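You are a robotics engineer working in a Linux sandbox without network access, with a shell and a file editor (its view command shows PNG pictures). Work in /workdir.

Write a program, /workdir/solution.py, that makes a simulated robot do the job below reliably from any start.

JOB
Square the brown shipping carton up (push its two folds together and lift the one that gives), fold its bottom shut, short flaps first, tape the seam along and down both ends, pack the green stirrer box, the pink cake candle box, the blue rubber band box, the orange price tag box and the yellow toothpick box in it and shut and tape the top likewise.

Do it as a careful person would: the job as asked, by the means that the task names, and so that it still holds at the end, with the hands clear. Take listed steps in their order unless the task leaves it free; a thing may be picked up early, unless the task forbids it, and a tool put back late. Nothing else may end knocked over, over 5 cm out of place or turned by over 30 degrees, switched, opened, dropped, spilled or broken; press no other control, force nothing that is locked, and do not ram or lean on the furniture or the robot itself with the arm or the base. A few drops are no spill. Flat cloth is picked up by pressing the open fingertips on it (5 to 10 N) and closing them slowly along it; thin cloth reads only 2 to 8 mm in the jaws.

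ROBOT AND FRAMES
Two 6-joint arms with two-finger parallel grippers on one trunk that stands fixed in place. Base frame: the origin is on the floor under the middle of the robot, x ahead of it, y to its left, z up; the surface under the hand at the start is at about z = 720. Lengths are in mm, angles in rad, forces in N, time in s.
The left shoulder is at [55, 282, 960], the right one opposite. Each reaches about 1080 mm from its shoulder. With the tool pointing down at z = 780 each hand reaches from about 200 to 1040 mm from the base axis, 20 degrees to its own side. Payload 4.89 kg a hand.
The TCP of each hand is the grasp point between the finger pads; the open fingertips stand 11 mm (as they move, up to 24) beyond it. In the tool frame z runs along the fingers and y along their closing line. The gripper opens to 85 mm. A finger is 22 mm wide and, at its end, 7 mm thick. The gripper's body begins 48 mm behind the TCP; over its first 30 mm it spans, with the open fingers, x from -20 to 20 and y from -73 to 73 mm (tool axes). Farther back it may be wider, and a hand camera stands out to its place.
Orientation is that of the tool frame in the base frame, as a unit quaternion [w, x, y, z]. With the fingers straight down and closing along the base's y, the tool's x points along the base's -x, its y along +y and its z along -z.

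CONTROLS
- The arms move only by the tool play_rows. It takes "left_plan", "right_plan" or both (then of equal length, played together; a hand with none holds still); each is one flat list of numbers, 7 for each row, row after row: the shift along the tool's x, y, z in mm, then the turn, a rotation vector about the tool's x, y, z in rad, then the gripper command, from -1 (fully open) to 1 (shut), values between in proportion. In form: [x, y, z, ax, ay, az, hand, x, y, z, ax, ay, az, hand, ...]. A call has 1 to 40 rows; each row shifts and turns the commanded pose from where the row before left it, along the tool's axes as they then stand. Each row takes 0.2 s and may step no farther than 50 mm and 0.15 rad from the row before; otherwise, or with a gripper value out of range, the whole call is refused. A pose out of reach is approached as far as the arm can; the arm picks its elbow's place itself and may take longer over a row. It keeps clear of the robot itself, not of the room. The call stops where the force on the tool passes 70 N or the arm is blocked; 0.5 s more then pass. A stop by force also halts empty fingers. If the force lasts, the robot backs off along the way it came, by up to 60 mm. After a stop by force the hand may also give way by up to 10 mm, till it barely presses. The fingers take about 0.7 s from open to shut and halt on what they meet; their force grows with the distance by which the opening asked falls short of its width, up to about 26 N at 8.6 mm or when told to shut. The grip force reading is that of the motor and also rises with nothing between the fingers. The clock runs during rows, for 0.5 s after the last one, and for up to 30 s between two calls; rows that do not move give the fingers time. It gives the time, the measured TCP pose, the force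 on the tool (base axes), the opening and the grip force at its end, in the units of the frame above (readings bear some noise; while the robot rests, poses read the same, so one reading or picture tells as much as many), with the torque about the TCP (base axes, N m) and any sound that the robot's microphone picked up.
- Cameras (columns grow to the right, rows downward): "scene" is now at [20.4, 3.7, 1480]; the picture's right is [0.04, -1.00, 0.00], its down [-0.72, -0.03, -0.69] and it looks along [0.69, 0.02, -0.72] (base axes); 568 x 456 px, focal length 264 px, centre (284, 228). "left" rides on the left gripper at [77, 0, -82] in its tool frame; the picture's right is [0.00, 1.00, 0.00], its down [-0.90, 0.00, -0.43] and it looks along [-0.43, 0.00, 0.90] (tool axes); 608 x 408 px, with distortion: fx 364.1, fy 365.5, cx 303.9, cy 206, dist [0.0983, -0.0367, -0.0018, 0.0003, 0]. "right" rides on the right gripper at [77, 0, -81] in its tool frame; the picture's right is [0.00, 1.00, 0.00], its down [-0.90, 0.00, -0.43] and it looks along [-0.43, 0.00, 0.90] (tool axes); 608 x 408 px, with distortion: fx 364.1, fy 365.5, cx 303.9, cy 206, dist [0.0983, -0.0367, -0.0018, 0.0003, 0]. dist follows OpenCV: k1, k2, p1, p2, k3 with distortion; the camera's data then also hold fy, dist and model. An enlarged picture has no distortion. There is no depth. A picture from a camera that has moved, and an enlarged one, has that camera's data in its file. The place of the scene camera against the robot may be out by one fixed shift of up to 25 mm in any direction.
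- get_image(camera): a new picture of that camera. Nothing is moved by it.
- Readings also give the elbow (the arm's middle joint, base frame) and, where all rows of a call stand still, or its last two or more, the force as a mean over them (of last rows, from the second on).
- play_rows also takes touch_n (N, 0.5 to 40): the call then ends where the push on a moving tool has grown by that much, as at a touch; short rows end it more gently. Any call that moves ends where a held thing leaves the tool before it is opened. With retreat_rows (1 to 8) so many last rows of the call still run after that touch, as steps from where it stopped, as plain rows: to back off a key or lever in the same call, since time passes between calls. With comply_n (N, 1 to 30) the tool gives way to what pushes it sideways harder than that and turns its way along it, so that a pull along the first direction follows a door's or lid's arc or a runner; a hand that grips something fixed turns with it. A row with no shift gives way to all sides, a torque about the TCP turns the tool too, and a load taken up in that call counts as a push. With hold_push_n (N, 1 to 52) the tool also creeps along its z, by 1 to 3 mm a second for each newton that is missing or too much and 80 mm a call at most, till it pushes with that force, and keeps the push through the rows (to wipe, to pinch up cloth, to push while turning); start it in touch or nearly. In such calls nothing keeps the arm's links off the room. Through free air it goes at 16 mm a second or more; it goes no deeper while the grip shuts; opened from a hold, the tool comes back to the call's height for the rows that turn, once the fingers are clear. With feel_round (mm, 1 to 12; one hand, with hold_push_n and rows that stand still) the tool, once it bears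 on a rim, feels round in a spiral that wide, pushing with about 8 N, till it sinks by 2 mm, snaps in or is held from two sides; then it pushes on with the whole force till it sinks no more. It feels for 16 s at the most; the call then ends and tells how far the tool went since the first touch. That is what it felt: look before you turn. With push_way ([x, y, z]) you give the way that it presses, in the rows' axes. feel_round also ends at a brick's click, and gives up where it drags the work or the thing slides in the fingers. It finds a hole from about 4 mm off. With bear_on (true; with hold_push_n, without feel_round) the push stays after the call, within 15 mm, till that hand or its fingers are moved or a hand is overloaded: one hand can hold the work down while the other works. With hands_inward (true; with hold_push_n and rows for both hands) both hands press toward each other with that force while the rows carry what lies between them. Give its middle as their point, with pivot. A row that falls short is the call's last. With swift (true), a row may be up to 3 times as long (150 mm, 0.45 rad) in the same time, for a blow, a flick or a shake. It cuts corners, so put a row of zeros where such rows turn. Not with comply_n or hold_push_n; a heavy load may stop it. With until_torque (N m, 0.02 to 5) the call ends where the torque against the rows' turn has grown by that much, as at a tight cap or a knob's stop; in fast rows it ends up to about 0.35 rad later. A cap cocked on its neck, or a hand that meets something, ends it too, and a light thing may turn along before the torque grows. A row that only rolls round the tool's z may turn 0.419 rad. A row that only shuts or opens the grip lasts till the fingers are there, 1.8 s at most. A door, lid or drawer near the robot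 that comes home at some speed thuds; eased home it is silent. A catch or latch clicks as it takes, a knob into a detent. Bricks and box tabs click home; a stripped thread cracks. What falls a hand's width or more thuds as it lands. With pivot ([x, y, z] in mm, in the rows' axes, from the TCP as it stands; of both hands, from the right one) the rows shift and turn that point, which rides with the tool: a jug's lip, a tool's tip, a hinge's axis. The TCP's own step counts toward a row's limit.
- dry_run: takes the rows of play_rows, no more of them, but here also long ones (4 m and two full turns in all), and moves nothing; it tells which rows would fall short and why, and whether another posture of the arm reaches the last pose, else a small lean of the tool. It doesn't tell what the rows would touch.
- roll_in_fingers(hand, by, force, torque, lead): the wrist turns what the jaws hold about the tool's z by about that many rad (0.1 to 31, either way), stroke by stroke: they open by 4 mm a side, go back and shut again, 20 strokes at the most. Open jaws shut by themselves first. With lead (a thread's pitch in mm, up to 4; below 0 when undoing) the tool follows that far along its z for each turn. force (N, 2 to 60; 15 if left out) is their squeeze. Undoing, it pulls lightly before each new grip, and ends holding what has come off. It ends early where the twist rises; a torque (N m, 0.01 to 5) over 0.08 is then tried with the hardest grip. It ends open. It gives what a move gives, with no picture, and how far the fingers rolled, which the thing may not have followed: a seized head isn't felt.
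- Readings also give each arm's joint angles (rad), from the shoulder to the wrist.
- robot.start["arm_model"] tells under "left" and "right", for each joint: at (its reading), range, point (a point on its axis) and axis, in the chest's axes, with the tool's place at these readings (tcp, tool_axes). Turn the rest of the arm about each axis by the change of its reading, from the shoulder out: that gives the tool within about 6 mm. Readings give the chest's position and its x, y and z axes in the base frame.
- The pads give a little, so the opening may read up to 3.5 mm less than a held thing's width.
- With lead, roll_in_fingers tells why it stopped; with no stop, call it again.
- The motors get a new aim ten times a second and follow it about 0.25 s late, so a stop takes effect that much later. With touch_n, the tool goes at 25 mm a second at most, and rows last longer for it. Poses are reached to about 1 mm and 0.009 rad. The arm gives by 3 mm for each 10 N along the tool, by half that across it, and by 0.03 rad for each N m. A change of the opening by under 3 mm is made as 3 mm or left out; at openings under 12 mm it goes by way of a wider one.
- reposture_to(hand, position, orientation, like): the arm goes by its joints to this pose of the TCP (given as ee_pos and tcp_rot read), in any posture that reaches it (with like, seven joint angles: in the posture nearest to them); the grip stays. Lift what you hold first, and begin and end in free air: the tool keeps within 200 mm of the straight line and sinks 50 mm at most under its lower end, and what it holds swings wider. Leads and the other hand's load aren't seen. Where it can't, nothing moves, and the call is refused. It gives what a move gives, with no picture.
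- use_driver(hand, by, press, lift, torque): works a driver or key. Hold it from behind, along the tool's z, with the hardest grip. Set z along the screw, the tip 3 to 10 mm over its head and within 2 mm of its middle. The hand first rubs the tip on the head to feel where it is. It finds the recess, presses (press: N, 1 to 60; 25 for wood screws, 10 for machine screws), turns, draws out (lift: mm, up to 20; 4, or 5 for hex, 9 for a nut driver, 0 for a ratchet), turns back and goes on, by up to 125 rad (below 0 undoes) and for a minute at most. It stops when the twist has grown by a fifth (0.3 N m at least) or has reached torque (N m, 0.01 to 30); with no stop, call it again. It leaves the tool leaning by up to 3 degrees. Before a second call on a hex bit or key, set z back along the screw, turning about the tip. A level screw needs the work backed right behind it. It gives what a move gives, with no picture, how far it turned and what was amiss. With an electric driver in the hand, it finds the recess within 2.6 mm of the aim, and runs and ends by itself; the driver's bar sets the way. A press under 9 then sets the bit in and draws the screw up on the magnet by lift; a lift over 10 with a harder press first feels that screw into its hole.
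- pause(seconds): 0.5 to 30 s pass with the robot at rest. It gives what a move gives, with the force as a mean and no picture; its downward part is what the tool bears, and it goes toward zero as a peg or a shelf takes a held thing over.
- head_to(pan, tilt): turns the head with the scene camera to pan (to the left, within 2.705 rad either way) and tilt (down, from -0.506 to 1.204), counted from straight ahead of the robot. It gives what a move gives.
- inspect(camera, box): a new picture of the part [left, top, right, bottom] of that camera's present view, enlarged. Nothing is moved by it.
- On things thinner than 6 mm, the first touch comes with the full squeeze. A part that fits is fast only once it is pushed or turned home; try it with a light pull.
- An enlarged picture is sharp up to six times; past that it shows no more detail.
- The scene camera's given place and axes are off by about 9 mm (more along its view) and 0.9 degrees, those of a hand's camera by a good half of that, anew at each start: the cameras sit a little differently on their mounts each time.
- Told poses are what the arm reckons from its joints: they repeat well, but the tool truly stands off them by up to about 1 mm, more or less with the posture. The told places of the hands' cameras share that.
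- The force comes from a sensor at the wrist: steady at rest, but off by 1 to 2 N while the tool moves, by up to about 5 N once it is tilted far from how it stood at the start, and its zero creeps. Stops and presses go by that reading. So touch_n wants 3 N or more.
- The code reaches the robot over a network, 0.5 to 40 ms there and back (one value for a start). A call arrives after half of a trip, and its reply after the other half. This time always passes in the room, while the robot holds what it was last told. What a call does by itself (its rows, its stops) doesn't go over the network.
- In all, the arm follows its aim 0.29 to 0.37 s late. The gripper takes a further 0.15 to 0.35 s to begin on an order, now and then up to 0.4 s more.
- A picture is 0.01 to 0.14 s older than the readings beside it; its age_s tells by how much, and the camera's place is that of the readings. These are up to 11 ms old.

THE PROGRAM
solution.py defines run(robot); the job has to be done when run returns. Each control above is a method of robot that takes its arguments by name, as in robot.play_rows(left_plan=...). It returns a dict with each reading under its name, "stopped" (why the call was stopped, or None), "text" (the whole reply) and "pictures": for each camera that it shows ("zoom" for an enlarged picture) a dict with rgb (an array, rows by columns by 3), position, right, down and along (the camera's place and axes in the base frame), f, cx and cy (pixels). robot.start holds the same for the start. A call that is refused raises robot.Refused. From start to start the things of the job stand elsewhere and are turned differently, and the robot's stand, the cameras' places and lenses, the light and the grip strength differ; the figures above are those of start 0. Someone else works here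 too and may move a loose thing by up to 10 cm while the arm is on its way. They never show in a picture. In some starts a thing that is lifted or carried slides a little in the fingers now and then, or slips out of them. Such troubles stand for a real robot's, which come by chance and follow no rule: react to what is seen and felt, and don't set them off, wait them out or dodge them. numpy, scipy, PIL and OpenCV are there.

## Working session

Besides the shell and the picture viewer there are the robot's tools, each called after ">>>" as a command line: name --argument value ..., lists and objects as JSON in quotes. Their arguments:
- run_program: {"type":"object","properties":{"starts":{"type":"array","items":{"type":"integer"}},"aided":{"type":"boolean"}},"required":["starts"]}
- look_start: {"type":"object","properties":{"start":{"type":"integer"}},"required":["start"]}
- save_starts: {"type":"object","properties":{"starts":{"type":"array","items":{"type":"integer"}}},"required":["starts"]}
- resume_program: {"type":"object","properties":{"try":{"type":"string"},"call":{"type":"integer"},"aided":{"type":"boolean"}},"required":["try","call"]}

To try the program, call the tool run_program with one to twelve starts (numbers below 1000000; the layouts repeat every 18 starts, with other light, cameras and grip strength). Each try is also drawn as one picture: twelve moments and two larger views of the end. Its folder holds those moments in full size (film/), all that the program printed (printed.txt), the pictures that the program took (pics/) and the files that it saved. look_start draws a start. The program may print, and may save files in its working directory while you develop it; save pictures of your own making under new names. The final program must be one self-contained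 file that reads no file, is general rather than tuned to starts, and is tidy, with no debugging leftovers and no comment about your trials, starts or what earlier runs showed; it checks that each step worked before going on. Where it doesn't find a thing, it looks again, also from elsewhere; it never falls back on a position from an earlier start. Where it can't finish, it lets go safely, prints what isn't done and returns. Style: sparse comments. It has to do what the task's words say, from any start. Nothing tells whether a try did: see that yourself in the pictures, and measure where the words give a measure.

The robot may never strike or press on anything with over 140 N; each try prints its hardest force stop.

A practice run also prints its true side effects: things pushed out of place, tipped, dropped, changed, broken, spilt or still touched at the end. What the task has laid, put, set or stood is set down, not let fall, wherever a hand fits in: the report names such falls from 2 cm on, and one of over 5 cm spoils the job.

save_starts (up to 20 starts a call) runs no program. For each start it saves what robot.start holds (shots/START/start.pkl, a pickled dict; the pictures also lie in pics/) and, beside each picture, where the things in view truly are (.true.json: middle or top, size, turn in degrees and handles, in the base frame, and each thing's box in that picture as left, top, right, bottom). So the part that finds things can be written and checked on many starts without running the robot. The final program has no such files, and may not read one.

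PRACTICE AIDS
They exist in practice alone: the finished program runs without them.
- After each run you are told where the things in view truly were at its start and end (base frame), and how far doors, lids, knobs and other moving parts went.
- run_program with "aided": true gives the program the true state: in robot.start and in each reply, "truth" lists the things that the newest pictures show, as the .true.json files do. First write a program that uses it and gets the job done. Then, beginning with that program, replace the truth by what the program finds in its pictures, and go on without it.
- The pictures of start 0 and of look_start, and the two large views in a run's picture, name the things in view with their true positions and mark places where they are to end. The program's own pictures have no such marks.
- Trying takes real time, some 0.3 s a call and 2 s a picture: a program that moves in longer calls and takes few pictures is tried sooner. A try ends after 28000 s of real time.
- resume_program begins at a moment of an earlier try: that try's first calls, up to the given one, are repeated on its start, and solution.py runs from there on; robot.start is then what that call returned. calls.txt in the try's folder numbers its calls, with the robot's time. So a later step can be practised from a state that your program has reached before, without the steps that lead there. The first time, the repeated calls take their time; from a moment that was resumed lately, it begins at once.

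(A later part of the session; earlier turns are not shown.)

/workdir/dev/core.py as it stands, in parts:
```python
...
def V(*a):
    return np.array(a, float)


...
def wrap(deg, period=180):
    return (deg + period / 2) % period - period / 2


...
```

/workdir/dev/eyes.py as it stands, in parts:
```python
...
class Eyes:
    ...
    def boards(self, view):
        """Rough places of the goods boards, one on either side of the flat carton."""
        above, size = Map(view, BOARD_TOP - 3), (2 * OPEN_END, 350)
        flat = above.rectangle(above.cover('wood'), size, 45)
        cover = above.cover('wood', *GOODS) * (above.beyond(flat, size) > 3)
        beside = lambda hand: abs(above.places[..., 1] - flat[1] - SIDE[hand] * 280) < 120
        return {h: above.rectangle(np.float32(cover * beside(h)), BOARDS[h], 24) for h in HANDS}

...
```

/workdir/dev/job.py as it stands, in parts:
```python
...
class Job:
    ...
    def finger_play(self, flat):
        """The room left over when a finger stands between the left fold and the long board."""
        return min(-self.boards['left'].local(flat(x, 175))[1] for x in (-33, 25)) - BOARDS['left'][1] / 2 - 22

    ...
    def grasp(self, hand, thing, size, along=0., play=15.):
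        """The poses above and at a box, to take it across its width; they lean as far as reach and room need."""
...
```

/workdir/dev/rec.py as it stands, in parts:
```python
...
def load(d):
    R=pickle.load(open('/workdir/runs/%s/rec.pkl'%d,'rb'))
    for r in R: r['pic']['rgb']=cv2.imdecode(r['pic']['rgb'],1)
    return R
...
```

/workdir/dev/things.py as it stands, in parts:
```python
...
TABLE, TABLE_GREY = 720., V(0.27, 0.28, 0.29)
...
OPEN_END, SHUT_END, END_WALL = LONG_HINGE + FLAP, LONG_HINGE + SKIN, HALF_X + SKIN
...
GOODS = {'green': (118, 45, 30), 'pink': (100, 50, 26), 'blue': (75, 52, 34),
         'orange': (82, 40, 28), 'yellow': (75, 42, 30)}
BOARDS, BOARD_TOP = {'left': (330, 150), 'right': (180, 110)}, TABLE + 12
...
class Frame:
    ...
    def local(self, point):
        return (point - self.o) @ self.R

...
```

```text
truly, at the end (base frame, mm): brown shipping carton middle [703.0, 20.0, 772.0], turned -2.0 degrees; green stirrer box middle [751.0, -52.0, 742.0], turned -92.0 degrees; brown shipping carton front top flap middle [702.0, -15.0, 823.0], turned to 90.3 degrees (shut 90.0, open 0.0); red tape gun middle [817.0, -490.0, 749.0], turned -6.0 degrees; long goods board middle [800.0, 222.0, 730.0], turned -90.0 degrees; brown shipping carton left top flap middle [632.0, -47.0, 819.0], turned to 90.0 degrees (shut 90.0, open 0.0); brown shipping carton right top flap middle [774.0, -56.0, 819.0], turned to 90.0 degrees (shut 90.0, open 0.0); brown shipping carton back top flap middle [705.0, -88.0, 823.0], turned to 90.2 degrees (shut 90.0, open 0.0); brown shipping carton front bottom flap middle [702.0, -15.0, 722.0], turned to 90.0 degrees (shut 90.0, open 0.0); brown shipping carton left wall middle [597.0, -47.0, 772.0], turned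 to 87.3 degrees (shut 90.0, open 0.0); brown shipping carton right wall middle [810.0, -56.0, 772.0], turned to 87.3 degrees (shut 90.0, open 0.0); short goods board middle [711.0, -303.0, 726.0], turned -93.0 degrees; rubber ball middle [925.0, 222.0, 754.0], turned -90.0 degrees; brown shipping carton left bottom flap middle [632.0, -47.0, 725.0], turned to 89.7 degrees (shut 90.0, open 0.0); brown shipping carton back wall middle [703.0, -123.0, 772.0], turned to 92.7 degrees (shut 90.0, open 0.0)
truly, parts that move: brown shipping carton back bottom flap turns from 90 (shut) to 0 (open) degrees: 0 at the start, 0 to 90.4 on the way, 90 at the end; brown shipping carton left bottom flap turns from 90 (shut) to 0 (open) degrees: 0 at the start, 0 to 96.6 on the way, 89.7 at the end; brown shipping carton back wall turns from 90 (shut) to 0 (open) degrees: 178 at the start, 45 to 178 on the way, 92.7 at the end; brown shipping carton front bottom flap turns from 90 (shut) to 0 (open) degrees: 0 at the start, 0 to 90.3 on the way, 90 at the end; brown shipping carton left wall turns from 90 (shut) to 0 (open) degrees: 2 at the start, 2 to 135 on the way, 87.3 at the end; brown shipping carton left top flap turns from 90 (shut) to 0 (open) degrees: 0 at the start, 0 to 90.5 on the way, 90 at the end; brown shipping carton right bottom flap turns from 90 (shut) to 0 (open) degrees: -0 at the start, -0 to 91.4 on the way, 89.7 at the end; brown shipping carton front top flap turns from 90 (shut) to 0 (open) degrees: 0 at the start, -95.5 to 90.3 on the way, 90.3 at the end
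The carton is packed, shut and taped.

start 10122: the program ran to its end; ended at 627 s after 394 calls; force stops 0; side effects: none; picture: runs/079_start10122/film.png
truly, at the start (base frame, mm): brown shipping carton middle [703.0, -7.0, 722.0], turned -96.0 degrees; green stirrer box middle [615.0, 234.0, 747.0], turned 109.0 degrees; brown shipping carton inside top [659.0, -2.0, 793.0], turned -96.0 degrees; pink cake candle box middle [697.0, 256.0, 745.0], turned -86.0 degrees; blue rubber band box middle [747.0, -319.0, 749.0], turned -90.0 degrees; orange price tag box middle [774.0, 188.0, 746.0], turned 87.0 degrees; yellow toothpick box middle [657.0, -324.0, 747.0], turned -84.0 degrees; short goods board middle [705.0, -321.0, 726.0], turned -87.0 degrees; brown shipping carton back wall middle [687.0, -146.0, 731.0], turned to 178.0 degrees (shut 90.0, open 0.0); brown shipping carton back top flap middle [773.0, -156.0, 731.0], turned to 0.0 degrees (shut 90.0, open 0.0); brown shipping carton back bottom flap middle [601.0, -136.0, 731.0], turned to 0.0 degrees (shut 90.0, open 0.0); long goods board middle [752.0, 211.0, 730.0], turned -86.0 degrees; rubber ball middle [877.0, 219.0, 754.0], turned -86.0 degrees; red tape gun middle [760.0, -473.0, 749.0], turned 10.0 degrees; shipping carton leaflet middle [996.0, -116.0, 853.0], turned -85.0 degrees; brown shipping carton front top flap middle [789.0, -17.0, 722.0], turned to 0.0 degrees (shut 90.0, open 0.0)
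truly, at the end (base frame, mm): brown shipping carton middle [695.0, 3.0, 772.0], turned -3.0 degrees; brown shipping carton front top flap middle [693.0, -33.0, 823.0], turned to 90.3 degrees (shut 90.0, open 0.0); long goods board middle [752.0, 211.0, 730.0], turned -86.0 degrees; red tape gun middle [769.0, -491.0, 749.0], turned -5.0 degrees; brown shipping carton left top flap middle [624.0, -64.0, 819.0], turned to 90.0 degrees (shut 90.0, open 0.0); brown shipping carton right top flap middle [766.0, -74.0, 819.0], turned to 90.0 degrees (shut 90.0, open 0.0); brown shipping carton back top flap middle [696.0, -105.0, 823.0], turned to 90.2 degrees (shut 90.0, open 0.0); rubber ball middle [877.0, 219.0, 754.0], turned -86.0 degrees; short goods board middle [705.0, -321.0, 726.0], turned -87.0 degrees; brown shipping carton left wall middle [588.0, -64.0, 772.0], turned to 87.3 degrees (shut 90.0, open 0.0); brown shipping carton right wall middle [801.0, -75.0, 772.0], turned to 87.3 degrees (shut 90.0, open 0.0); brown shipping carton back wall middle [694.0, -141.0, 772.0], turned to 92.7 degrees (shut 90.0, open 0.0); shipping carton leaflet middle [996.0, -116.0, 853.0], turned -85.0 degrees
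truly, parts that move: brown shipping carton back wall turns from 90 (shut) to 0 (open) degrees: 178 at the start, 45.1 to 178 on the way, 92.7 at the end; brown shipping carton back top flap turns from 90 (shut) to 0 (open) degrees: 0 at the start, -96.3 to 90.3 on the way, 90.2 at the end; brown shipping carton back bottom flap turns from 90 (shut) to 0 (open) degrees: 0 at the start, 0 to 90.4 on the way, 90 at the end; brown shipping carton front top flap turns from 90 (shut) to 0 (open) degrees: 0 at the start, -96.4 to 90.3 on the way, 90.3 at the end; brown shipping carton left wall turns from 90 (shut) to 0 (open) degrees: 2 at the start, 2 to 134.9 on the way, 87.3 at the end; brown shipping carton right bottom flap turns from 90 (shut) to 0 (open) degrees: -0 at the start, -0 to 90.7 on the way, 89.7 at the end; brown shipping carton left bottom flap turns from 90 (shut) to 0 (open) degrees: 0 at the start, 0 to 91.4 on the way, 89.7 at the end; brown shipping carton left top flap turns from 90 (shut) to 0 (open) degrees: 0 at the start, 0 to 90 on the way, 90 at the end
The carton is packed, shut and taped.

start 10141: the program ran to its end; ended at 650 s after 390 calls; force stops 0; side effects: none; picture: runs/079_start10141/film.png
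truly, at the start (base frame, mm): brown shipping carton middle [780.0, 2.0, 722.0], turned -90.0 degrees; green stirrer box middle [668.0, 237.0, 747.0], turned -95.0 degrees; brown shipping carton inside top [735.0, 2.0, 793.0], turned -90.0 degrees; pink cake candle box middle [753.0, 232.0, 745.0], turned -89.0 degrees; blue rubber band box middle [789.0, -304.0, 749.0], turned -86.0 degrees; orange price tag box middle [826.0, 173.0, 746.0], turned 111.0 degrees; yellow toothpick box middle [699.0, -315.0, 747.0], turned -80.0 degrees; long goods board middle [793.0, 229.0, 730.0], turned -93.0 degrees; short goods board middle [747.0, -309.0, 726.0], turned -83.0 degrees; brown shipping carton right bottom flap middle [698.0, -173.0, 724.0], turned to -0.0 degrees (shut 90.0, open 0.0); brown shipping carton back bottom flap middle [694.0, -138.0, 731.0], turned to 0.0 degrees (shut 90.0, open 0.0); brown shipping carton left bottom flap middle [698.0, 37.0, 728.0], turned to 0.0 degrees (shut 90.0, open 0.0); brown shipping carton right wall middle [780.0, -173.0, 724.0], turned to 2.0 degrees (shut 90.0, open 0.0); rubber ball middle [918.0, 222.0, 754.0], turned -93.0 degrees; brown shipping carton left wall middle [780.0, 37.0, 728.0], turned to 2.0 degrees (shut 90.0, open 0.0); brown shipping carton back wall middle [780.0, -138.0, 731.0], turned to 178.0 degrees (shut 90.0, open 0.0)
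truly, at the end (base frame, mm): brown shipping carton middle [708.0, 20.0, 772.0], turned -4.0 degrees; brown shipping carton front top flap middle [705.0, -16.0, 823.0], turned to 90.3 degrees (shut 90.0, open 0.0); red tape gun middle [808.0, -506.0, 749.0], turned -6.0 degrees; long goods board middle [793.0, 229.0, 730.0], turned -93.0 degrees; brown shipping carton left top flap middle [635.0, -46.0, 819.0], turned to 90.0 degrees (shut 90.0, open 0.0); brown shipping carton right top flap middle [777.0, -58.0, 819.0], turned to 90.0 degrees (shut 90.0, open 0.0); brown shipping carton back top flap middle [707.0, -88.0, 823.0], turned to 90.2 degrees (shut 90.0, open 0.0); brown shipping carton front bottom flap middle [705.0, -16.0, 722.0], turned to 90.0 degrees (shut 90.0, open 0.0); brown shipping carton left wall middle [600.0, -45.0, 772.0], turned to 87.3 degrees (shut 90.0, open 0.0); rubber ball middle [918.0, 222.0, 754.0], turned -93.0 degrees; brown shipping carton right wall middle [813.0, -59.0, 772.0], turned to 87.3 degrees (shut 90.0, open 0.0); short goods board middle [747.0, -309.0, 726.0], turned -83.0 degrees; brown shipping carton back wall middle [705.0, -124.0, 772.0], turned to 92.7 degrees (shut 90.0, open 0.0)
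truly, parts that move: brown shipping carton right bottom flap turns from 90 (shut) to 0 (open) degrees: -0 at the start, -0 to 92 on the way, 89.7 at the end; brown shipping carton back bottom flap turns from 90 (shut) to 0 (open) degrees: 0 at the start, 0 to 90.4 on the way, 90 at the end; brown shipping carton left bottom flap turns from 90 (shut) to 0 (open) degrees: 0 at the start, 0 to 92.5 on the way, 89.7 at the end; brown shipping carton right wall turns from 90 (shut) to 0 (open) degrees: 2 at the start, 2 to 135 on the way, 87.3 at the end; brown shipping carton left wall turns from 90 (shut) to 0 (open) degrees: 2 at the start, 2 to 135 on the way, 87.3 at the end; brown shipping carton back wall turns from 90 (shut) to 0 (open) degrees: 178 at the start, 45 to 178 on the way, 92.7 at the end; brown shipping carton front bottom flap turns from 90 (shut) to 0 (open) degrees: 0 at the start, -1.5 to 90.3 on the way, 90 at the end; brown shipping carton left top flap turns from 90 (shut) to 0 (open) degrees: 0 at the start, 0 to 90 on the way, 90 at the end
The carton is packed, shut and taped.

start 10160: the program ran to its end; ended at 621 s after 400 calls; force stops 0; side effects: none; picture: runs/079_start10160/film.png
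truly, at the start (base frame, mm): brown shipping carton middle [812.0, -48.0, 722.0], turned -99.0 degrees; green stirrer box middle [661.0, 172.0, 747.0], turned -95.0 degrees; brown shipping carton inside top [768.0, -40.0, 793.0], turned -99.0 degrees; pink cake candle box middle [745.0, 168.0, 745.0], turned -89.0 degrees; blue rubber band box middle [816.0, -357.0, 749.0], turned -97.0 degrees; orange price tag box middle [826.0, 216.0, 746.0], turned 113.0 degrees; yellow toothpick box middle [726.0, -352.0, 747.0], turned -91.0 degrees; long goods board middle [785.0, 166.0, 730.0], turned -93.0 degrees; brown shipping carton left bottom flap middle [736.0, 0.0, 728.0], turned to 0.0 degrees (shut 90.0, open 0.0); brown shipping carton back bottom flap middle [704.0, -172.0, 731.0], turned to 0.0 degrees (shut 90.0, open 0.0); rubber ball middle [910.0, 160.0, 754.0], turned -93.0 degrees; brown shipping carton front bottom flap middle [726.0, -34.0, 722.0], turned to 0.0 degrees (shut 90.0, open 0.0); brown shipping carton left wall middle [817.0, -13.0, 728.0], turned to 2.0 degrees (shut 90.0, open 0.0); brown shipping carton back wall middle [789.0, -186.0, 731.0], turned to 178.0 degrees (shut 90.0, open 0.0); short goods board middle [774.0, -355.0, 726.0], turned -94.0 degrees; brown shipping carton left top flap middle [899.0, -26.0, 728.0], turned to 0.0 degrees (shut 90.0, open 0.0)
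truly, at the end (base frame, mm): brown shipping carton middle [708.0, -35.0, 772.0], turned -4.0 degrees; brown shipping carton front top flap middle [706.0, -70.0, 823.0], turned to 90.3 degrees (shut 90.0, open 0.0); red tape gun middle [801.0, -534.0, 749.0], turned -7.0 degrees; long goods board middle [785.0, 166.0, 730.0], turned -93.0 degrees; brown shipping carton left top flap middle [635.0, -100.0, 819.0], turned to 90.0 degrees (shut 90.0, open 0.0); brown shipping carton right top flap middle [777.0, -113.0, 819.0], turned to 90.0 degrees (shut 90.0, open 0.0); brown shipping carton back top flap middle [707.0, -143.0, 823.0], turned to 90.2 degrees (shut 90.0, open 0.0); brown shipping carton front bottom flap middle [706.0, -70.0, 722.0], turned to 90.0 degrees (shut 90.0, open 0.0); brown shipping carton left wall middle [600.0, -99.0, 772.0], turned to 87.3 degrees (shut 90.0, open 0.0); rubber ball middle [910.0, 160.0, 754.0], turned -93.0 degrees; short goods board middle [774.0, -355.0, 726.0], turned -94.0 degrees; brown shipping carton right wall middle [813.0, -114.0, 772.0], turned to 87.3 degrees (shut 90.0, open 0.0); brown shipping carton back wall middle [705.0, -178.0, 772.0], turned to 92.7 degrees (shut 90.0, open 0.0)
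truly, parts that move: brown shipping carton left bottom flap turns from 90 (shut) to 0 (open) degrees: 0 at the start, 0 to 93.4 on the way, 89.7 at the end; brown shipping carton back bottom flap turns from 90 (shut) to 0 (open) degrees: 0 at the start, 0 to 90.4 on the way, 90 at the end; brown shipping carton front bottom flap turns from 90 (shut) to 0 (open) degrees: 0 at the start, 0 to 90.3 on the way, 90 at the end; brown shipping carton left wall turns from 90 (shut) to 0 (open) degrees: 2 at the start, 2 to 134.1 on the way, 87.3 at the end; brown shipping carton back wall turns from 90 (shut) to 0 (open) degrees: 178 at the start, 45.9 to 178 on the way, 92.7 at the end; brown shipping carton left top flap turns from 90 (shut) to 0 (open) degrees: 0 at the start, 0 to 90 on the way, 90 at the end; brown shipping carton right bottom flap turns from 90 (shut) to 0 (open) degrees: -0 at the start, -0 to 91.4 on the way, 89.7 at the end; brown shipping carton right wall turns from 90 (shut) to 0 (open) degrees: 2 at the start, 2 to 134.1 on the way, 87.3 at the end
The carton is packed, shut and taped.

start 10179: the program ran to its end; ended at 613 s after 395 calls; force stops 0; side effects: none; picture: runs/079_start10179/film.png
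truly, at the start (base frame, mm): brown shipping carton middle [774.0, 13.0, 722.0], turned -83.0 degrees; green stirrer box middle [713.0, 224.0, 747.0], turned -96.0 degrees; brown shipping carton inside top [730.0, 7.0, 793.0], turned -83.0 degrees; pink cake candle box middle [810.0, 222.0, 745.0], turned -86.0 degrees; blue rubber band box middle [827.0, -320.0, 749.0], turned -97.0 degrees; orange price tag box middle [897.0, 172.0, 746.0], turned 52.0 degrees; yellow toothpick box middle [737.0, -314.0, 747.0], turned -91.0 degrees; brown shipping carton left bottom flap middle [688.0, 37.0, 728.0], turned to 0.0 degrees (shut 90.0, open 0.0); brown shipping carton back bottom flap middle [706.0, -137.0, 731.0], turned to 0.0 degrees (shut 90.0, open 0.0); long goods board middle [850.0, 222.0, 730.0], turned -90.0 degrees; brown shipping carton front bottom flap middle [689.0, 2.0, 722.0], turned to 0.0 degrees (shut 90.0, open 0.0); brown shipping carton left wall middle [770.0, 48.0, 728.0], turned to 2.0 degrees (shut 90.0, open 0.0); brown shipping carton back wall middle [792.0, -126.0, 731.0], turned to 178.0 degrees (shut 90.0, open 0.0); short goods board middle [785.0, -317.0, 726.0], turned -94.0 degrees; brown shipping carton left top flap middle [852.0, 58.0, 728.0], turned to 0.0 degrees (shut 90.0, open 0.0)
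truly, at the end (base frame, mm): brown shipping carton middle [750.0, 17.0, 772.0], turned -3.0 degrees; brown shipping carton front top flap middle [748.0, -19.0, 823.0], turned to 90.3 degrees (shut 90.0, open 0.0); red tape gun middle [866.0, -503.0, 749.0], turned -1.0 degrees; brown shipping carton left top flap middle [678.0, -50.0, 819.0], turned to 90.0 degrees (shut 90.0, open 0.0); long goods board middle [850.0, 222.0, 730.0], turned -90.0 degrees; brown shipping carton right top flap middle [820.0, -61.0, 819.0], turned to 90.0 degrees (shut 90.0, open 0.0); brown shipping carton back top flap middle [750.0, -92.0, 823.0], turned to 90.2 degrees (shut 90.0, open 0.0); brown shipping carton front bottom flap middle [748.0, -19.0, 722.0], turned to 90.0 degrees (shut 90.0, open 0.0); brown shipping carton left wall middle [642.0, -50.0, 772.0], turned to 87.3 degrees (shut 90.0, open 0.0); short goods board middle [785.0, -317.0, 726.0], turned -94.0 degrees; brown shipping carton right wall middle [856.0, -61.0, 772.0], turned to 87.3 degrees (shut 90.0, open 0.0); rubber ball middle [975.0, 222.0, 754.0], turned -90.0 degrees; brown shipping carton back wall middle [748.0, -127.0, 772.0], turned to 92.7 degrees (shut 90.0, open 0.0)
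truly, parts that move: brown shipping carton left bottom flap turns from 90 (shut) to 0 (open) degrees: 0 at the start, 0 to 91.9 on the way, 89.7 at the end; brown shipping carton back bottom flap turns from 90 (shut) to 0 (open) degrees: 0 at the start, 0 to 90.4 on the way, 90 at the end; brown shipping carton front bottom flap turns from 90 (shut) to 0 (open) degrees: 0 at the start, 0 to 90.3 on the way, 90 at the end; brown shipping carton left wall turns from 90 (shut) to 0 (open) degrees: 2 at the start, 2 to 135 on the way, 87.3 at the end; brown shipping carton back wall turns from 90 (shut) to 0 (open) degrees: 178 at the start, 45 to 178 on the way, 92.7 at the end; brown shipping carton left top flap turns from 90 (shut) to 0 (open) degrees: 0 at the start, 0 to 90 on the way, 90 at the end; brown shipping carton right bottom flap turns from 90 (shut) to 0 (open) degrees: -0 at the start, -0 to 91.3 on the way, 89.7 at the end; brown shipping carton right wall turns from 90 (shut) to 0 (open) degrees: 2 at the start, 2 to 135 on the way, 87.3 at the end
The carton is packed, shut and taped.

start 10198: the program ran to its end; ended at 624 s after 398 calls; force stops 0; side effects: none; picture: runs/079_start10198/film.png
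truly, at the start (base frame, mm): brown shipping carton middle [731.0, 14.0, 722.0], turned -99.0 degrees; green stirrer box middle [626.0, 227.0, 747.0], turned -93.0 degrees; brown shipping carton inside top [687.0, 21.0, 793.0], turned -99.0 degrees; pink cake candle box middle [711.0, 225.0, 745.0], turned -87.0 degrees; blue rubber band box middle [735.0, -312.0, 749.0], turned -92.0 degrees; orange price tag box middle [793.0, 223.0, 746.0], turned -94.0 degrees; yellow toothpick box middle [645.0, -313.0, 747.0], turned -86.0 degrees; long goods board middle [751.0, 224.0, 730.0], turned -91.0 degrees; rubber ball middle [876.0, 221.0, 754.0], turned -91.0 degrees; brown shipping carton right bottom flap middle [622.0, -146.0, 724.0], turned to -0.0 degrees (shut 90.0, open 0.0); brown shipping carton back bottom flap middle [624.0, -111.0, 731.0], turned to 0.0 degrees (shut 90.0, open 0.0); short goods board middle [693.0, -313.0, 726.0], turned -89.0 degrees; brown shipping carton right wall middle [703.0, -159.0, 724.0], turned to 2.0 degrees (shut 90.0, open 0.0); brown shipping carton back wall middle [709.0, -124.0, 731.0], turned to 178.0 degrees (shut 90.0, open 0.0); brown shipping carton left wall middle [736.0, 49.0, 728.0], turned to 2.0 degrees (shut 90.0, open 0.0); brown shipping carton left bottom flap middle [655.0, 62.0, 728.0], turned to 0.0 degrees (shut 90.0, open 0.0)
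truly, at the end (base frame, mm): brown shipping carton middle [694.0, 16.0, 772.0], turned -3.0 degrees; brown shipping carton front top flap middle [692.0, -19.0, 823.0], turned to 90.3 degrees (shut 90.0, open 0.0); long goods board middle [751.0, 224.0, 730.0], turned -91.0 degrees; red tape gun middle [773.0, -505.0, 749.0], turned -5.0 degrees; brown shipping carton left top flap middle [622.0, -50.0, 819.0], turned to 90.0 degrees (shut 90.0, open 0.0); brown shipping carton right top flap middle [764.0, -61.0, 819.0], turned to 90.0 degrees (shut 90.0, open 0.0); brown shipping carton back top flap middle [694.0, -92.0, 823.0], turned to 90.2 degrees (shut 90.0, open 0.0); rubber ball middle [876.0, 221.0, 754.0], turned -91.0 degrees; brown shipping carton left wall middle [587.0, -50.0, 772.0], turned to 87.3 degrees (shut 90.0, open 0.0); brown shipping carton right wall middle [800.0, -62.0, 772.0], turned to 87.3 degrees (shut 90.0, open 0.0); short goods board middle [693.0, -313.0, 726.0], turned -89.0 degrees; brown shipping carton back wall middle [692.0, -128.0, 772.0], turned to 92.7 degrees (shut 90.0, open 0.0)
truly, parts that move: brown shipping carton right bottom flap turns from 90 (shut) to 0 (open) degrees: -0 at the start, -0 to 91.1 on the way, 89.7 at the end; brown shipping carton back bottom flap turns from 90 (shut) to 0 (open) degrees: 0 at the start, 0 to 90.4 on the way, 90 at the end; brown shipping carton right wall turns from 90 (shut) to 0 (open) degrees: 2 at the start, 2 to 134.6 on the way, 87.3 at the end; brown shipping carton back wall turns from 90 (shut) to 0 (open) degrees: 178 at the start, 45.4 to 178 on the way, 92.7 at the end; brown shipping carton left wall turns from 90 (shut) to 0 (open) degrees: 2 at the start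, 2 to 134.6 on the way, 87.3 at the end; brown shipping carton left bottom flap turns from 90 (shut) to 0 (open) degrees: 0 at the start, 0 to 91 on the way, 89.7 at the end; brown shipping carton front bottom flap turns from 90 (shut) to 0 (open) degrees: 0 at the start, 0 to 90.3 on the way, 90 at the end; brown shipping carton left top flap turns from 90 (shut) to 0 (open) degrees: 0 at the start, 0 to 90 on the way, 90 at the end
The carton is packed, shut and taped.

start 10217: the program ran to its end; ended at 608 s after 380 calls; force stops 0; side effects: none; picture: runs/079_start10217/film.png
truly, at the start (base frame, mm): brown shipping carton middle [780.0, 2.0, 722.0], turned -90.0 degrees; green stirrer box middle [672.0, 233.0, 747.0], turned -99.0 degrees; brown shipping carton inside top [735.0, 2.0, 793.0], turned -90.0 degrees; pink cake candle box middle [756.0, 223.0, 745.0], turned -93.0 degrees; blue rubber band box middle [810.0, -313.0, 749.0], turned -100.0 degrees; orange price tag box middle [861.0, 296.0, 744.0], turned -93.0 degrees; yellow toothpick box middle [721.0, -302.0, 747.0], turned -94.0 degrees; brown shipping carton right bottom flap middle [698.0, -173.0, 724.0], turned to -0.0 degrees (shut 90.0, open 0.0); short goods board middle [768.0, -308.0, 726.0], turned -97.0 degrees; brown shipping carton back bottom flap middle [694.0, -138.0, 731.0], turned to 0.0 degrees (shut 90.0, open 0.0); brown shipping carton back wall middle [780.0, -138.0, 731.0], turned to 178.0 degrees (shut 90.0, open 0.0); brown shipping carton back top flap middle [866.0, -138.0, 731.0], turned to 0.0 degrees (shut 90.0, open 0.0); red tape gun middle [808.0, -478.0, 749.0], turned 11.0 degrees; long goods board middle [796.0, 218.0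, 730.0], turned -97.0 degrees; brown shipping carton front bottom flap middle [694.0, 2.0, 722.0], turned to 0.0 degrees (shut 90.0, open 0.0); brown shipping carton left bottom flap middle [698.0, 37.0, 728.0], turned to 0.0 degrees (shut 90.0, open 0.0)
truly, at the end (base frame, mm): brown shipping carton middle [709.0, 18.0, 772.0], turned -3.0 degrees; green stirrer box middle [757.0, -56.0, 742.0], turned -92.0 degrees; brown shipping carton front top flap middle [707.0, -18.0, 823.0], turned to 90.3 degrees (shut 90.0, open 0.0); red tape gun middle [816.0, -493.0, 749.0], turned -5.0 degrees; long goods board middle [796.0, 218.0, 730.0], turned -97.0 degrees; brown shipping carton left top flap middle [638.0, -49.0, 819.0], turned to 90.0 degrees (shut 90.0, open 0.0); brown shipping carton right top flap middle [780.0, -59.0, 819.0], turned to 90.0 degrees (shut 90.0, open 0.0); brown shipping carton back top flap middle [710.0, -90.0, 823.0], turned to 90.2 degrees (shut 90.0, open 0.0); brown shipping carton front bottom flap middle [707.0, -18.0, 722.0], turned to 90.0 degrees (shut 90.0, open 0.0); brown shipping carton left wall middle [602.0, -48.0, 772.0], turned to 87.3 degrees (shut 90.0, open 0.0); rubber ball middle [920.0, 204.0, 754.0], turned -97.0 degrees; short goods board middle [768.0, -308.0, 726.0], turned -97.0 degrees; brown shipping carton right wall middle [816.0, -59.0, 772.0], turned to 87.3 degrees (shut 90.0, open 0.0); brown shipping carton left bottom flap middle [638.0, -49.0, 725.0], turned to 89.7 degrees (shut 90.0, open 0.0); brown shipping carton back wall middle [708.0, -126.0, 772.0], turned to 92.7 degrees (shut 90.0, open 0.0)
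truly, parts that move: brown shipping carton right bottom flap turns from 90 (shut) to 0 (open) degrees: -0 at the start, -0 to 92.4 on the way, 89.7 at the end; brown shipping carton back bottom flap turns from 90 (shut) to 0 (open) degrees: 0 at the start, 0 to 90.4 on the way, 90 at the end; brown shipping carton back wall turns from 90 (shut) to 0 (open) degrees: 178 at the start, 45.6 to 178 on the way, 92.7 at the end; brown shipping carton back top flap turns from 90 (shut) to 0 (open) degrees: 0 at the start, -97.4 to 90.3 on the way, 90.2 at the end; brown shipping carton front bottom flap turns from 90 (shut) to 0 (open) degrees: 0 at the start, 0 to 90.3 on the way, 90 at the end; brown shipping carton left bottom flap turns from 90 (shut) to 0 (open) degrees: 0 at the start, 0 to 92 on the way, 89.7 at the end; brown shipping carton left wall turns from 90 (shut) to 0 (open) degrees: 2 at the start, 2 to 134.4 on the way, 87.3 at the end; brown shipping carton left top flap turns from 90 (shut) to 0 (open) degrees: 0 at the start, 0 to 90 on the way, 90 at the end
The carton is packed, shut and taped.
```

```bash
cd /workdir; python3 dev/ends2.py 079; python3 -c "
from PIL import Image
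for f in ('far','end','inside'): print(Image.open('/tmp/%s.png'%f).size)"
```

```text
(1120, 561)
(1360, 636)
(1280, 642)
```

View /tmp/end.png

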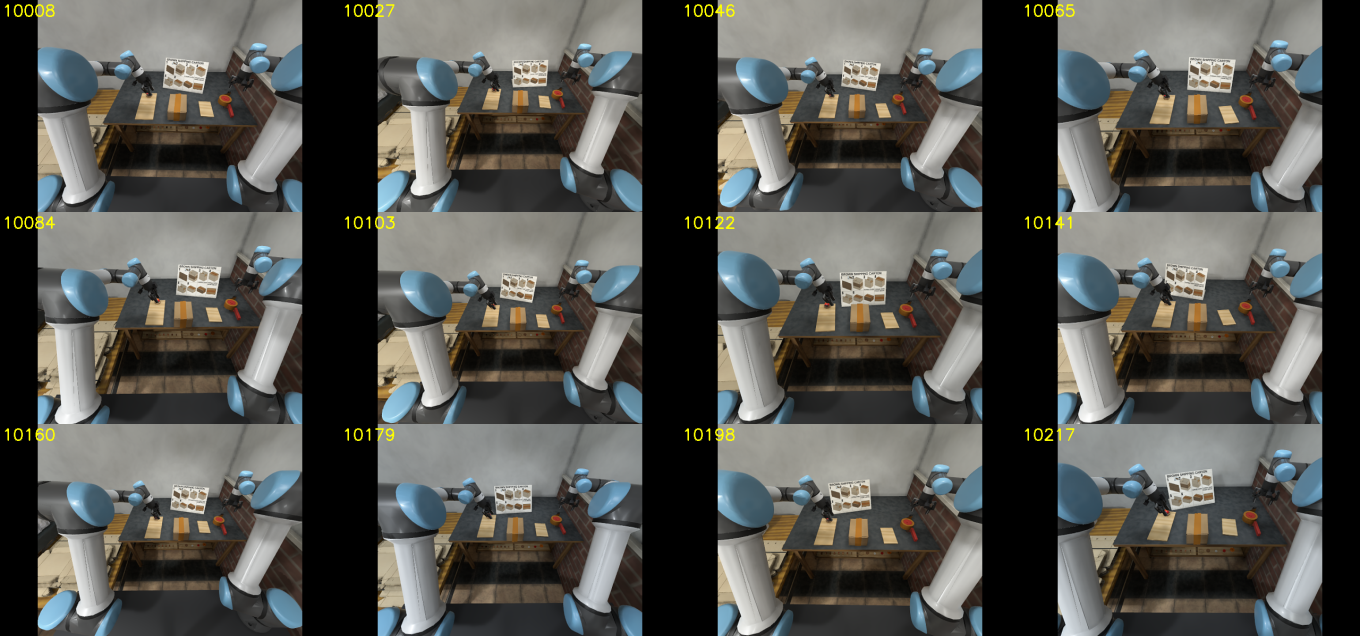

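View /tmp/far.png

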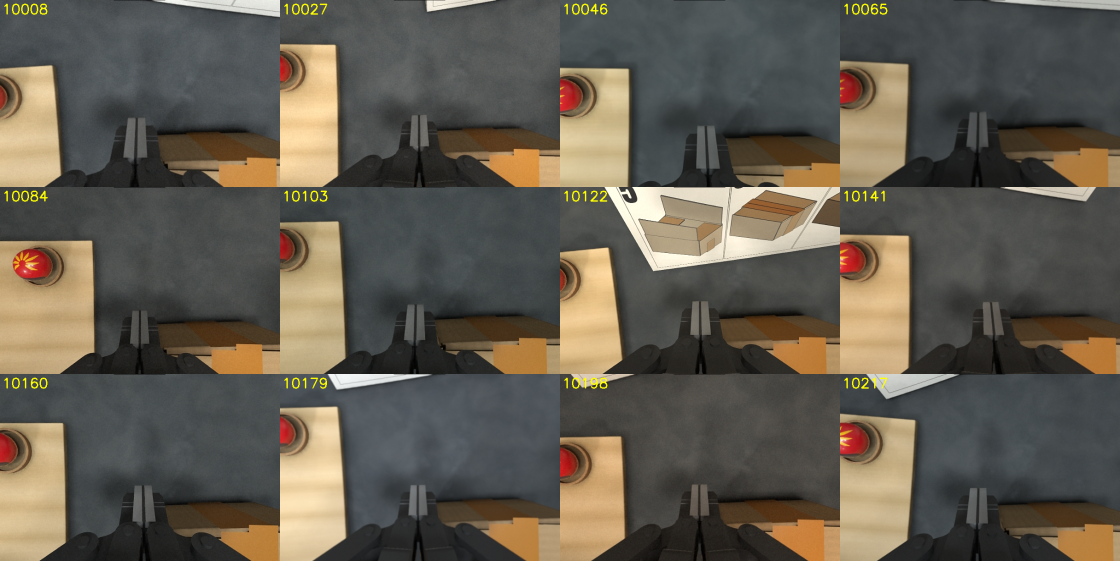

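View /tmp/inside.png

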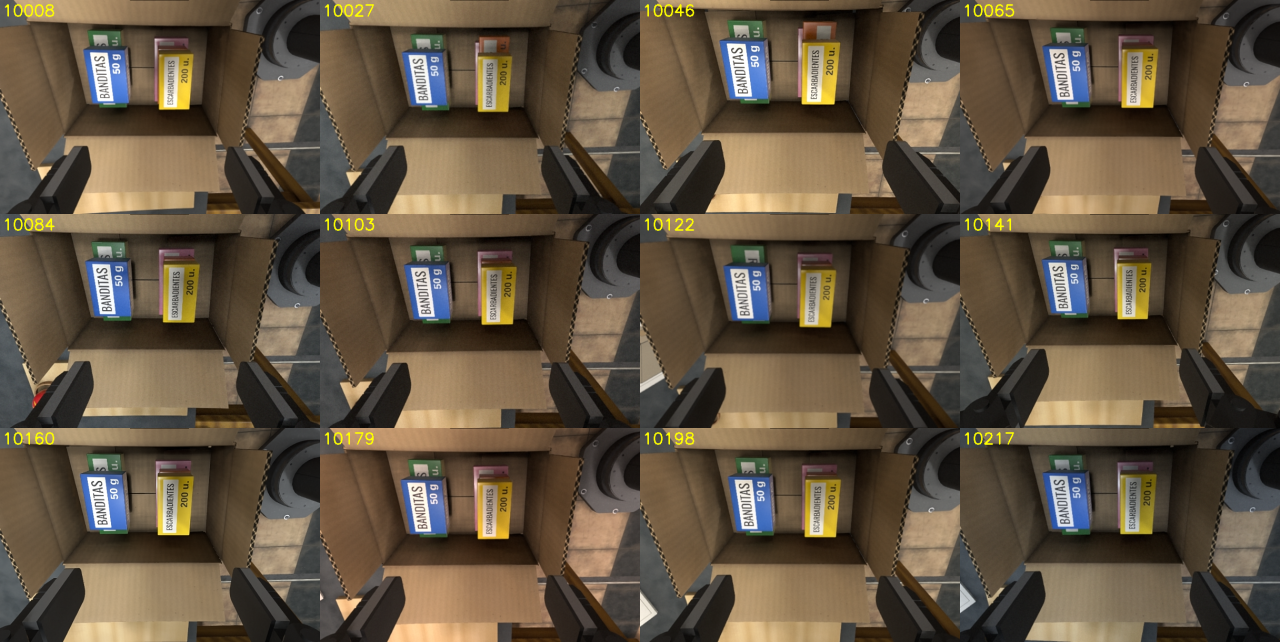

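```bash
cd /workdir && ls shots | wc -l; ls shots | head -30 | tr '\n' ' '; ls shots/0 shots/0/pics 2>/dev/null; cat dev/starts.py | head -20; python3 - <<'E'
import json,glob
f=sorted(glob.glob('/workdir/shots/*/pics/*scene*.true.json'))[0]
J=json.load(open(f)); T=J['things'] if isinstance(J,dict) else J
print(f); 
for t in T: print({k:v for k,v in t.items() if k in('name','centre','size','yaw')})
E
```

```text
59
0 1 10 11 12 13 14 15 16 17 2 3 4 4027 5 5017 5035 5053 5071 5089 5107 5125 5143 5161 5179 5197 5215 5233 5251 5269 shots/0:
pics
start.pkl

shots/0/pics:
000_left.json
000_left.png
000_left.true.json
000_right.json
000_right.png
000_right.true.json
000_scene.json
000_scene.png
000_scene.true.json
# odd start postures among saved starts and the starts of earlier runs
import pickle,glob,json,sys,numpy as np
np.set_printoptions(precision=2,suppress=True,linewidth=200)
n_all=0; rows=[]
for f in sorted(glob.glob('/workdir/shots/*/start.pkl'),key=lambda f:int(f.split('/')[-2])):
    n=int(f.split('/')[-2])
    if n<int(sys.argv[1]): continue
    s=pickle.load(open(f,'rb')); n_all+=1
    l,r=np.array(s['left_joint angles']),np.array(s['right_joint angles'])
    rows.append(np.r_[s['left_ee_pos'],s['right_ee_pos']])
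    if abs(l[0])>0.5 or abs(r[0])>0.42 or r[1]<0.0 or l[1]<-0.15 or len(sys.argv)>2:
        print(n,n%18,np.round(s['left_ee_pos']),np.round(s['right_ee_pos']),l[[0,1,3]],r[[0,1,3]],np.round(s['right_elbow']))
print(n_all,np.percentile(rows,[5,50,95],0).round())
/workdir/shots/0/pics/000_scene.true.json
{'name': 'brown shipping carton', 'centre': [739.0, 10.0, 722.0], 'size': [210.0, 101.0, 4.0], 'yaw': -96.0}
{'name': 'green stirrer box', 'centre': [625.0, 222.0, 747.0], 'size': [118.0, 45.0, 30.0], 'yaw': -92.0}
{'name': 'brown shipping carton inside', 'size': [198.0, 128.0], 'yaw': -96.0}
{'name': 'pink cake candle box', 'centre': [710.0, 222.0, 745.0], 'size': [100.0, 50.0, 26.0], 'yaw': -86.0}
{'name': 'blue rubber band box', 'centre': [755.0, -306.0, 749.0], 'size': [75.0, 52.0, 34.0], 'yaw': -96.0}
{'name': 'orange price tag box', 'centre': [792.0, 222.0, 746.0], 'size': [82.0, 40.0, 28.0], 'yaw': -93.0}
{'name': 'yellow toothpick box', 'centre': [665.0, -302.0, 747.0], 'size': [75.0, 42.0, 30.0], 'yaw': -90.0}
{'name': 'long goods board', 'centre': [750.0, 222.0, 730.0], 'size': [150.0, 330.0, 20.0], 'yaw': -90.0}
{'name': 'short goods board', 'centre': [713.0, -304.0, 726.0], 'size': [110.0, 180.0, 12.0], 'yaw': -93.0}
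{'name': 'brown shipping carton right bottom flap', 'centre': [640.0, -156.0, 724.0]}
{'name': 'brown shipping carton back wall', 'centre': [726.0, -129.0, 731.0]}
{'name': 'brown shipping carton back bottom flap', 'centre': [640.0, -121.0, 731.0]}
{'name': 'rubber ball', 'centre': [875.0, 222.0, 754.0], 'size': [45.0, 45.0, 45.0], 'yaw': -90.0}
{'name': 'brown shipping carton back top flap', 'centre': [812.0, -138.0, 731.0]}
{'name': 'brown shipping carton left bottom flap', 'centre': [661.0, 53.0, 728.0]}
{'name': 'brown shipping carton left wall', 'centre': [743.0, 45.0, 728.0]}
```

```bash
cd /workdir && cat > dev/layouts.py <<'E'
import json,glob,numpy as np
log=lambda *a:None
exec(''.join(open('/workdir/dev/%s.py'%f).read() for f in ('core','sight','things','eyes','job')))
np.set_printoptions(precision=0,suppress=True,linewidth=200)
L={}
for d in glob.glob('/workdir/shots/*'):
    n=int(d.split('/')[-1])%18
    for f in glob.glob(d+'/pics/*.true.json'):
        J=json.load(open(f))
        for t in (J['things'] if isinstance(J,dict) else J):
            if 'centre' in t and 'yaw' in t: L.setdefault(n,{})[t['name']]=V(*t['centre'][:2],t['yaw'])
def play(lb,sb):
    j=Job.__new__(Job); j.boards={'left':Frame((*lb[:2],BOARD_TOP),lb[2]+90),'right':Frame((*sb[:2],BOARD_TOP),sb[2]+90)}
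    board=j.boards['right']; goal=Frame((board(-90, 55)[0] + 12, max(board(-90, 55)[1], board(50, 55)[1]) + 179, TABLE), 0)
    return j.finger_play(goal),goal
if __name__=='__main__':
  for n in sorted(L):
    T=L[n]; g=lambda k:next((v for name,v in T.items() if k in name),V(0,0,0))
    lb,sb=g('long goods'),g('short goods'); p,goal=play(lb,sb)
    print(n,'long',lb,'short',sb,'gun',g('tape gun'),'leaf',g('leaflet'),'carton',T['brown shipping carton'],'play %.1f'%p,'goal',goal.o[:2])
E
python3 dev/layouts.py; for f in runs/0{37,44,46}_*/log.txt; do n=$(echo $f | sed 's/.*start\([0-9]*\).*/\1/'); echo $((n%18)) $(grep -h " survey " $f | cut -d' ' -f3,4); done | sort -n | awk '!s[$1]++' | tr '\n' ';'
```

```text
0 long [750. 222. -90.] short [ 713. -304.  -93.] gun [ 758. -478.    8.] leaf [0. 0. 0.] carton [739.  10. -96.] play 15.4 goal [638. -65.]
1 long [846. 181. -93.] short [ 795. -368.  -97.] gun [ 843. -517.    3.] leaf [0. 0. 0.] carton [808. -48. -91.] play 37.3 goal [ 724. -123.]
2 long [748. 217. -92.] short [ 676. -306.  -88.] gun [ 760. -473.   10.] leaf [0. 0. 0.] carton [763.   9. -90.] play 19.6 goal [596. -70.]
3 long [742. 217. -94.] short [ 670. -311.  -84.] gun [ 753. -475.   10.] leaf [0. 0. 0.] carton [736.   7. -92.] play 25.9 goal [587. -72.]
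4 long [834. 118. -92.] short [ 787. -398.  -92.] gun [ 849. -576.    4.] leaf [0. 0. 0.] carton [849. -99. -93.] play 10.3 goal [ 711. -161.]
5 long [800. 222. -90.] short [ 711. -303.  -93.] gun [0. 0. 0.] leaf [0. 0. 0.] carton [754.  24. -88.] play 14.4 goal [636. -64.]
6 long [752. 211. -86.] short [ 705. -321.  -87.] gun [0. 0. 0.] leaf [0. 0. 0.] carton [703.  -7. -96.] play 12.0 goal [624. -84.]
7 long [793. 229. -93.] short [ 747. -309.  -83.] gun [0. 0. 0.] leaf [0. 0. 0.] carton [780.   2. -90.] play 31.6 goal [663. -69.]
8 long [785. 166. -93.] short [ 774. -355.  -94.] gun [ 794. -518.    7.] leaf [0. 0. 0.] carton [812. -48. -99.] play 11.8 goal [ 700. -115.]
9 long [850. 222. -90.] short [ 785. -317.  -94.] gun [0. 0. 0.] leaf [0. 0. 0.] carton [774.  13. -83.] play 26.9 goal [711. -77.]
10 long [751. 224. -91.] short [ 693. -313.  -89.] gun [0. 0. 0.] leaf [0. 0. 0.] carton [731.  14. -99.] play 32.1 goal [614. -78.]
11 long [796. 218. -97.] short [ 768. -308.  -97.] gun [0. 0. 0.] leaf [0. 0. 0.] carton [780.   2. -90.] play 17.6 goal [697. -63.]
12 long [850. 222. -90.] short [ 803. -318.  -88.] gun [0. 0. 0.] leaf [0. 0. 0.] carton [795.   8. -72.] play 32.3 goal [723. -82.]
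13 long [850. 222. -90.] short [ 798. -329.  -92.] gun [ 849. -483.    4.] leaf [0. 0. 0.] carton [792.  17. -99.] play 41.9 goal [722. -92.]
14 long [750. 222. -90.] short [ 717. -320.  -96.] gun [ 748. -485.    8.] leaf [0. 0. 0.] carton [769.   6. -93.] play 26.9 goal [645. -77.]
15 long [747. 112. -92.] short [ 703. -401.  -92.] gun [ 760. -573.   10.] leaf [0. 0. 0.] carton [762. -97. -96.] play 7.1 goal [ 627. -164.]
16 long [787. 175. -92.] short [ 722. -377.  -92.] gun [ 804. -539.   10.] leaf [0. 0. 0.] carton [793. -46. -89.] play 46.9 goal [ 646. -140.]
17 long [798. 220. -88.] short [ 763. -318.  -89.] gun [ 808. -483.   11.] leaf [0. 0. 0.] carton [769.  -8. -84.] play 25.9 goal [684. -83.]
0 546.0 -50.8;1 646.0 -102.7;2 546.0 -53.9;3 546.0 -58.2;4 646.0 -118.0;5 598.0 -52.8;6 546.0 -65.9;7 598.0 -49.2;8 598.0 -103.1;9 646.0 -56.8;10 546.0 -55.2;11 594.0 -54.9;12 646.0 -57.6;13 646.0 -62.3;14 546.0 -59.4;15 546.0 -118.0;16 598.0 -110.4;17 598.0 -58.6;
```

```bash
cd /workdir && cat > /tmp/mc.py <<'E'
exec(open('/workdir/dev/layouts.py').read().split("if __name__")[0])
rng=np.random.default_rng(0); P=[]
for _ in range(4000):
    lb=V(750,222,-90)+(rng.random()<0.67)*V(rng.uniform(-16,16),rng.uniform(-12,12),rng.uniform(-7,7)); sb=V(700+rng.uniform(-35,25),-313+rng.uniform(-16,16),-90+rng.uniform(-7,7))
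    P.append(play(lb,sb)[0])
P=np.array(P); print([(t,round(100*(P<t).mean(),1)) for t in (-8,-4,0,3,6,8)])
for n in sorted(L):
    T=L[n]; lb=T['long goods board']; B=Frame((*lb[:2],0),lb[2]+90)
    print(n,*[(k.split()[0],B.local(V(*v[:2],0))[:2],round(wrap(v[2]-lb[2]))) for k,v in T.items() if k.split()[0] in('green','pink','orange')])
j=Job.__new__(Job)
for edge,dy in product((546,598,646),(0,-100)):
    lane=max(-118,-55+dy); j.box=Frame((np.clip(700,edge+100,edge+140)+3,lane,TABLE+SHUT_END),-2); bad=[]; N=0
    while N<120:
        d=rng.uniform(-100,100,2)
        if np.hypot(*d)>100 or np.hypot(*(d-V(83,0)))<50 or d[0]<-30: continue
        N+=1; th=Frame((edge+246+d[0],222+dy+d[1],746),rng.uniform(-90,90))
        if not j.grasp('left',th,GOODS['orange']): bad.append((*d.round(),round(th.yaw)))
    print(edge,dy,len(bad),np.array(bad[:8]).tolist())
E
python3 /tmp/mc.py
```

```text
[(-8, np.float64(1.6)), (-4, np.float64(3.2)), (0, np.float64(5.3)), (3, np.float64(7.8)), (6, np.float64(11.2)), (8, np.float64(13.7))]
0 ('green', array([-125.,    0.]), -2) ('pink', array([-40.,   0.]), 4) ('orange', array([42.,  0.]), -3)
1 ('green', array([-124.,    1.]), -2) ('pink', array([-39.,   1.]), 4) ('orange', array([107., -60.]), -85)
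2 ('green', array([-125.,    1.]), -2) ('pink', array([-40.,   1.]), 4) ('orange', array([112.,  56.]), 89)
3 ('green', array([-124.,   -1.]), -2) ('pink', array([-40.,  -1.]), 4) ('orange', array([61., 84.]), 38)
4 ('green', array([-125.,    1.]), -2) ('pink', array([-40.,   1.]), 4) ('orange', array([ 43., -46.]), -23)
5 ('green', array([-125.,    0.]), -2) ('pink', array([-40.,   0.]), 4) ('orange', array([42.,  0.]), -3)
6 ('green', array([-135.,   33.]), 15) ('pink', array([-52.,  49.]), 0) ('orange', array([ 20., -24.]), -7)
7 ('green', array([-125.,    1.]), -2) ('pink', array([-40.,   1.]), 4) ('orange', array([ 36., -54.]), 24)
8 ('green', array([-124.,   -0.]), -2) ('pink', array([-40.,  -0.]), 4) ('orange', array([38., 52.]), 26)
9 ('green', array([-137.,    2.]), -6) ('pink', array([-40.,   0.]), 4) ('orange', array([ 47., -50.]), -38)
10 ('green', array([-125.,    1.]), -2) ('pink', array([-40.,   0.]), 4) ('orange', array([42., -0.]), -3)
11 ('green', array([-125.,   -0.]), -2) ('pink', array([-40.,   0.]), 4) ('orange', array([55., 85.]), 4)
12 ('green', array([-142.,   -2.]), -21) ('pink', array([-40.,   0.]), 4) ('orange', array([ 48., -23.]), 36)
13 ('green', array([-125.,    0.]), -2) ('pink', array([-40.,   0.]), 4) ('orange', array([47., 43.]), 10)
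14 ('green', array([-139.,   19.]), 14) ('pink', array([-40.,   0.]), 4) ('orange', array([42.,  0.]), -3)
15 ('green', array([-139.,   35.]), -12) ('pink', array([-40.,  -0.]), 4) ('orange', array([42., -1.]), -3)
16 ('green', array([-125.,   -1.]), -2) ('pink', array([-40.,  -0.]), 4) ('orange', array([42.,  0.]), -3)
17 ('green', array([-125.,    0.]), -2) ('pink', array([-40.,  -1.]), 4) ('orange', array([42., -0.]), -3)
546 0 0 []
546 -100 0 []
598 0 0 []
598 -100 0 []
646 0 0 []
646 -100 0 []
```

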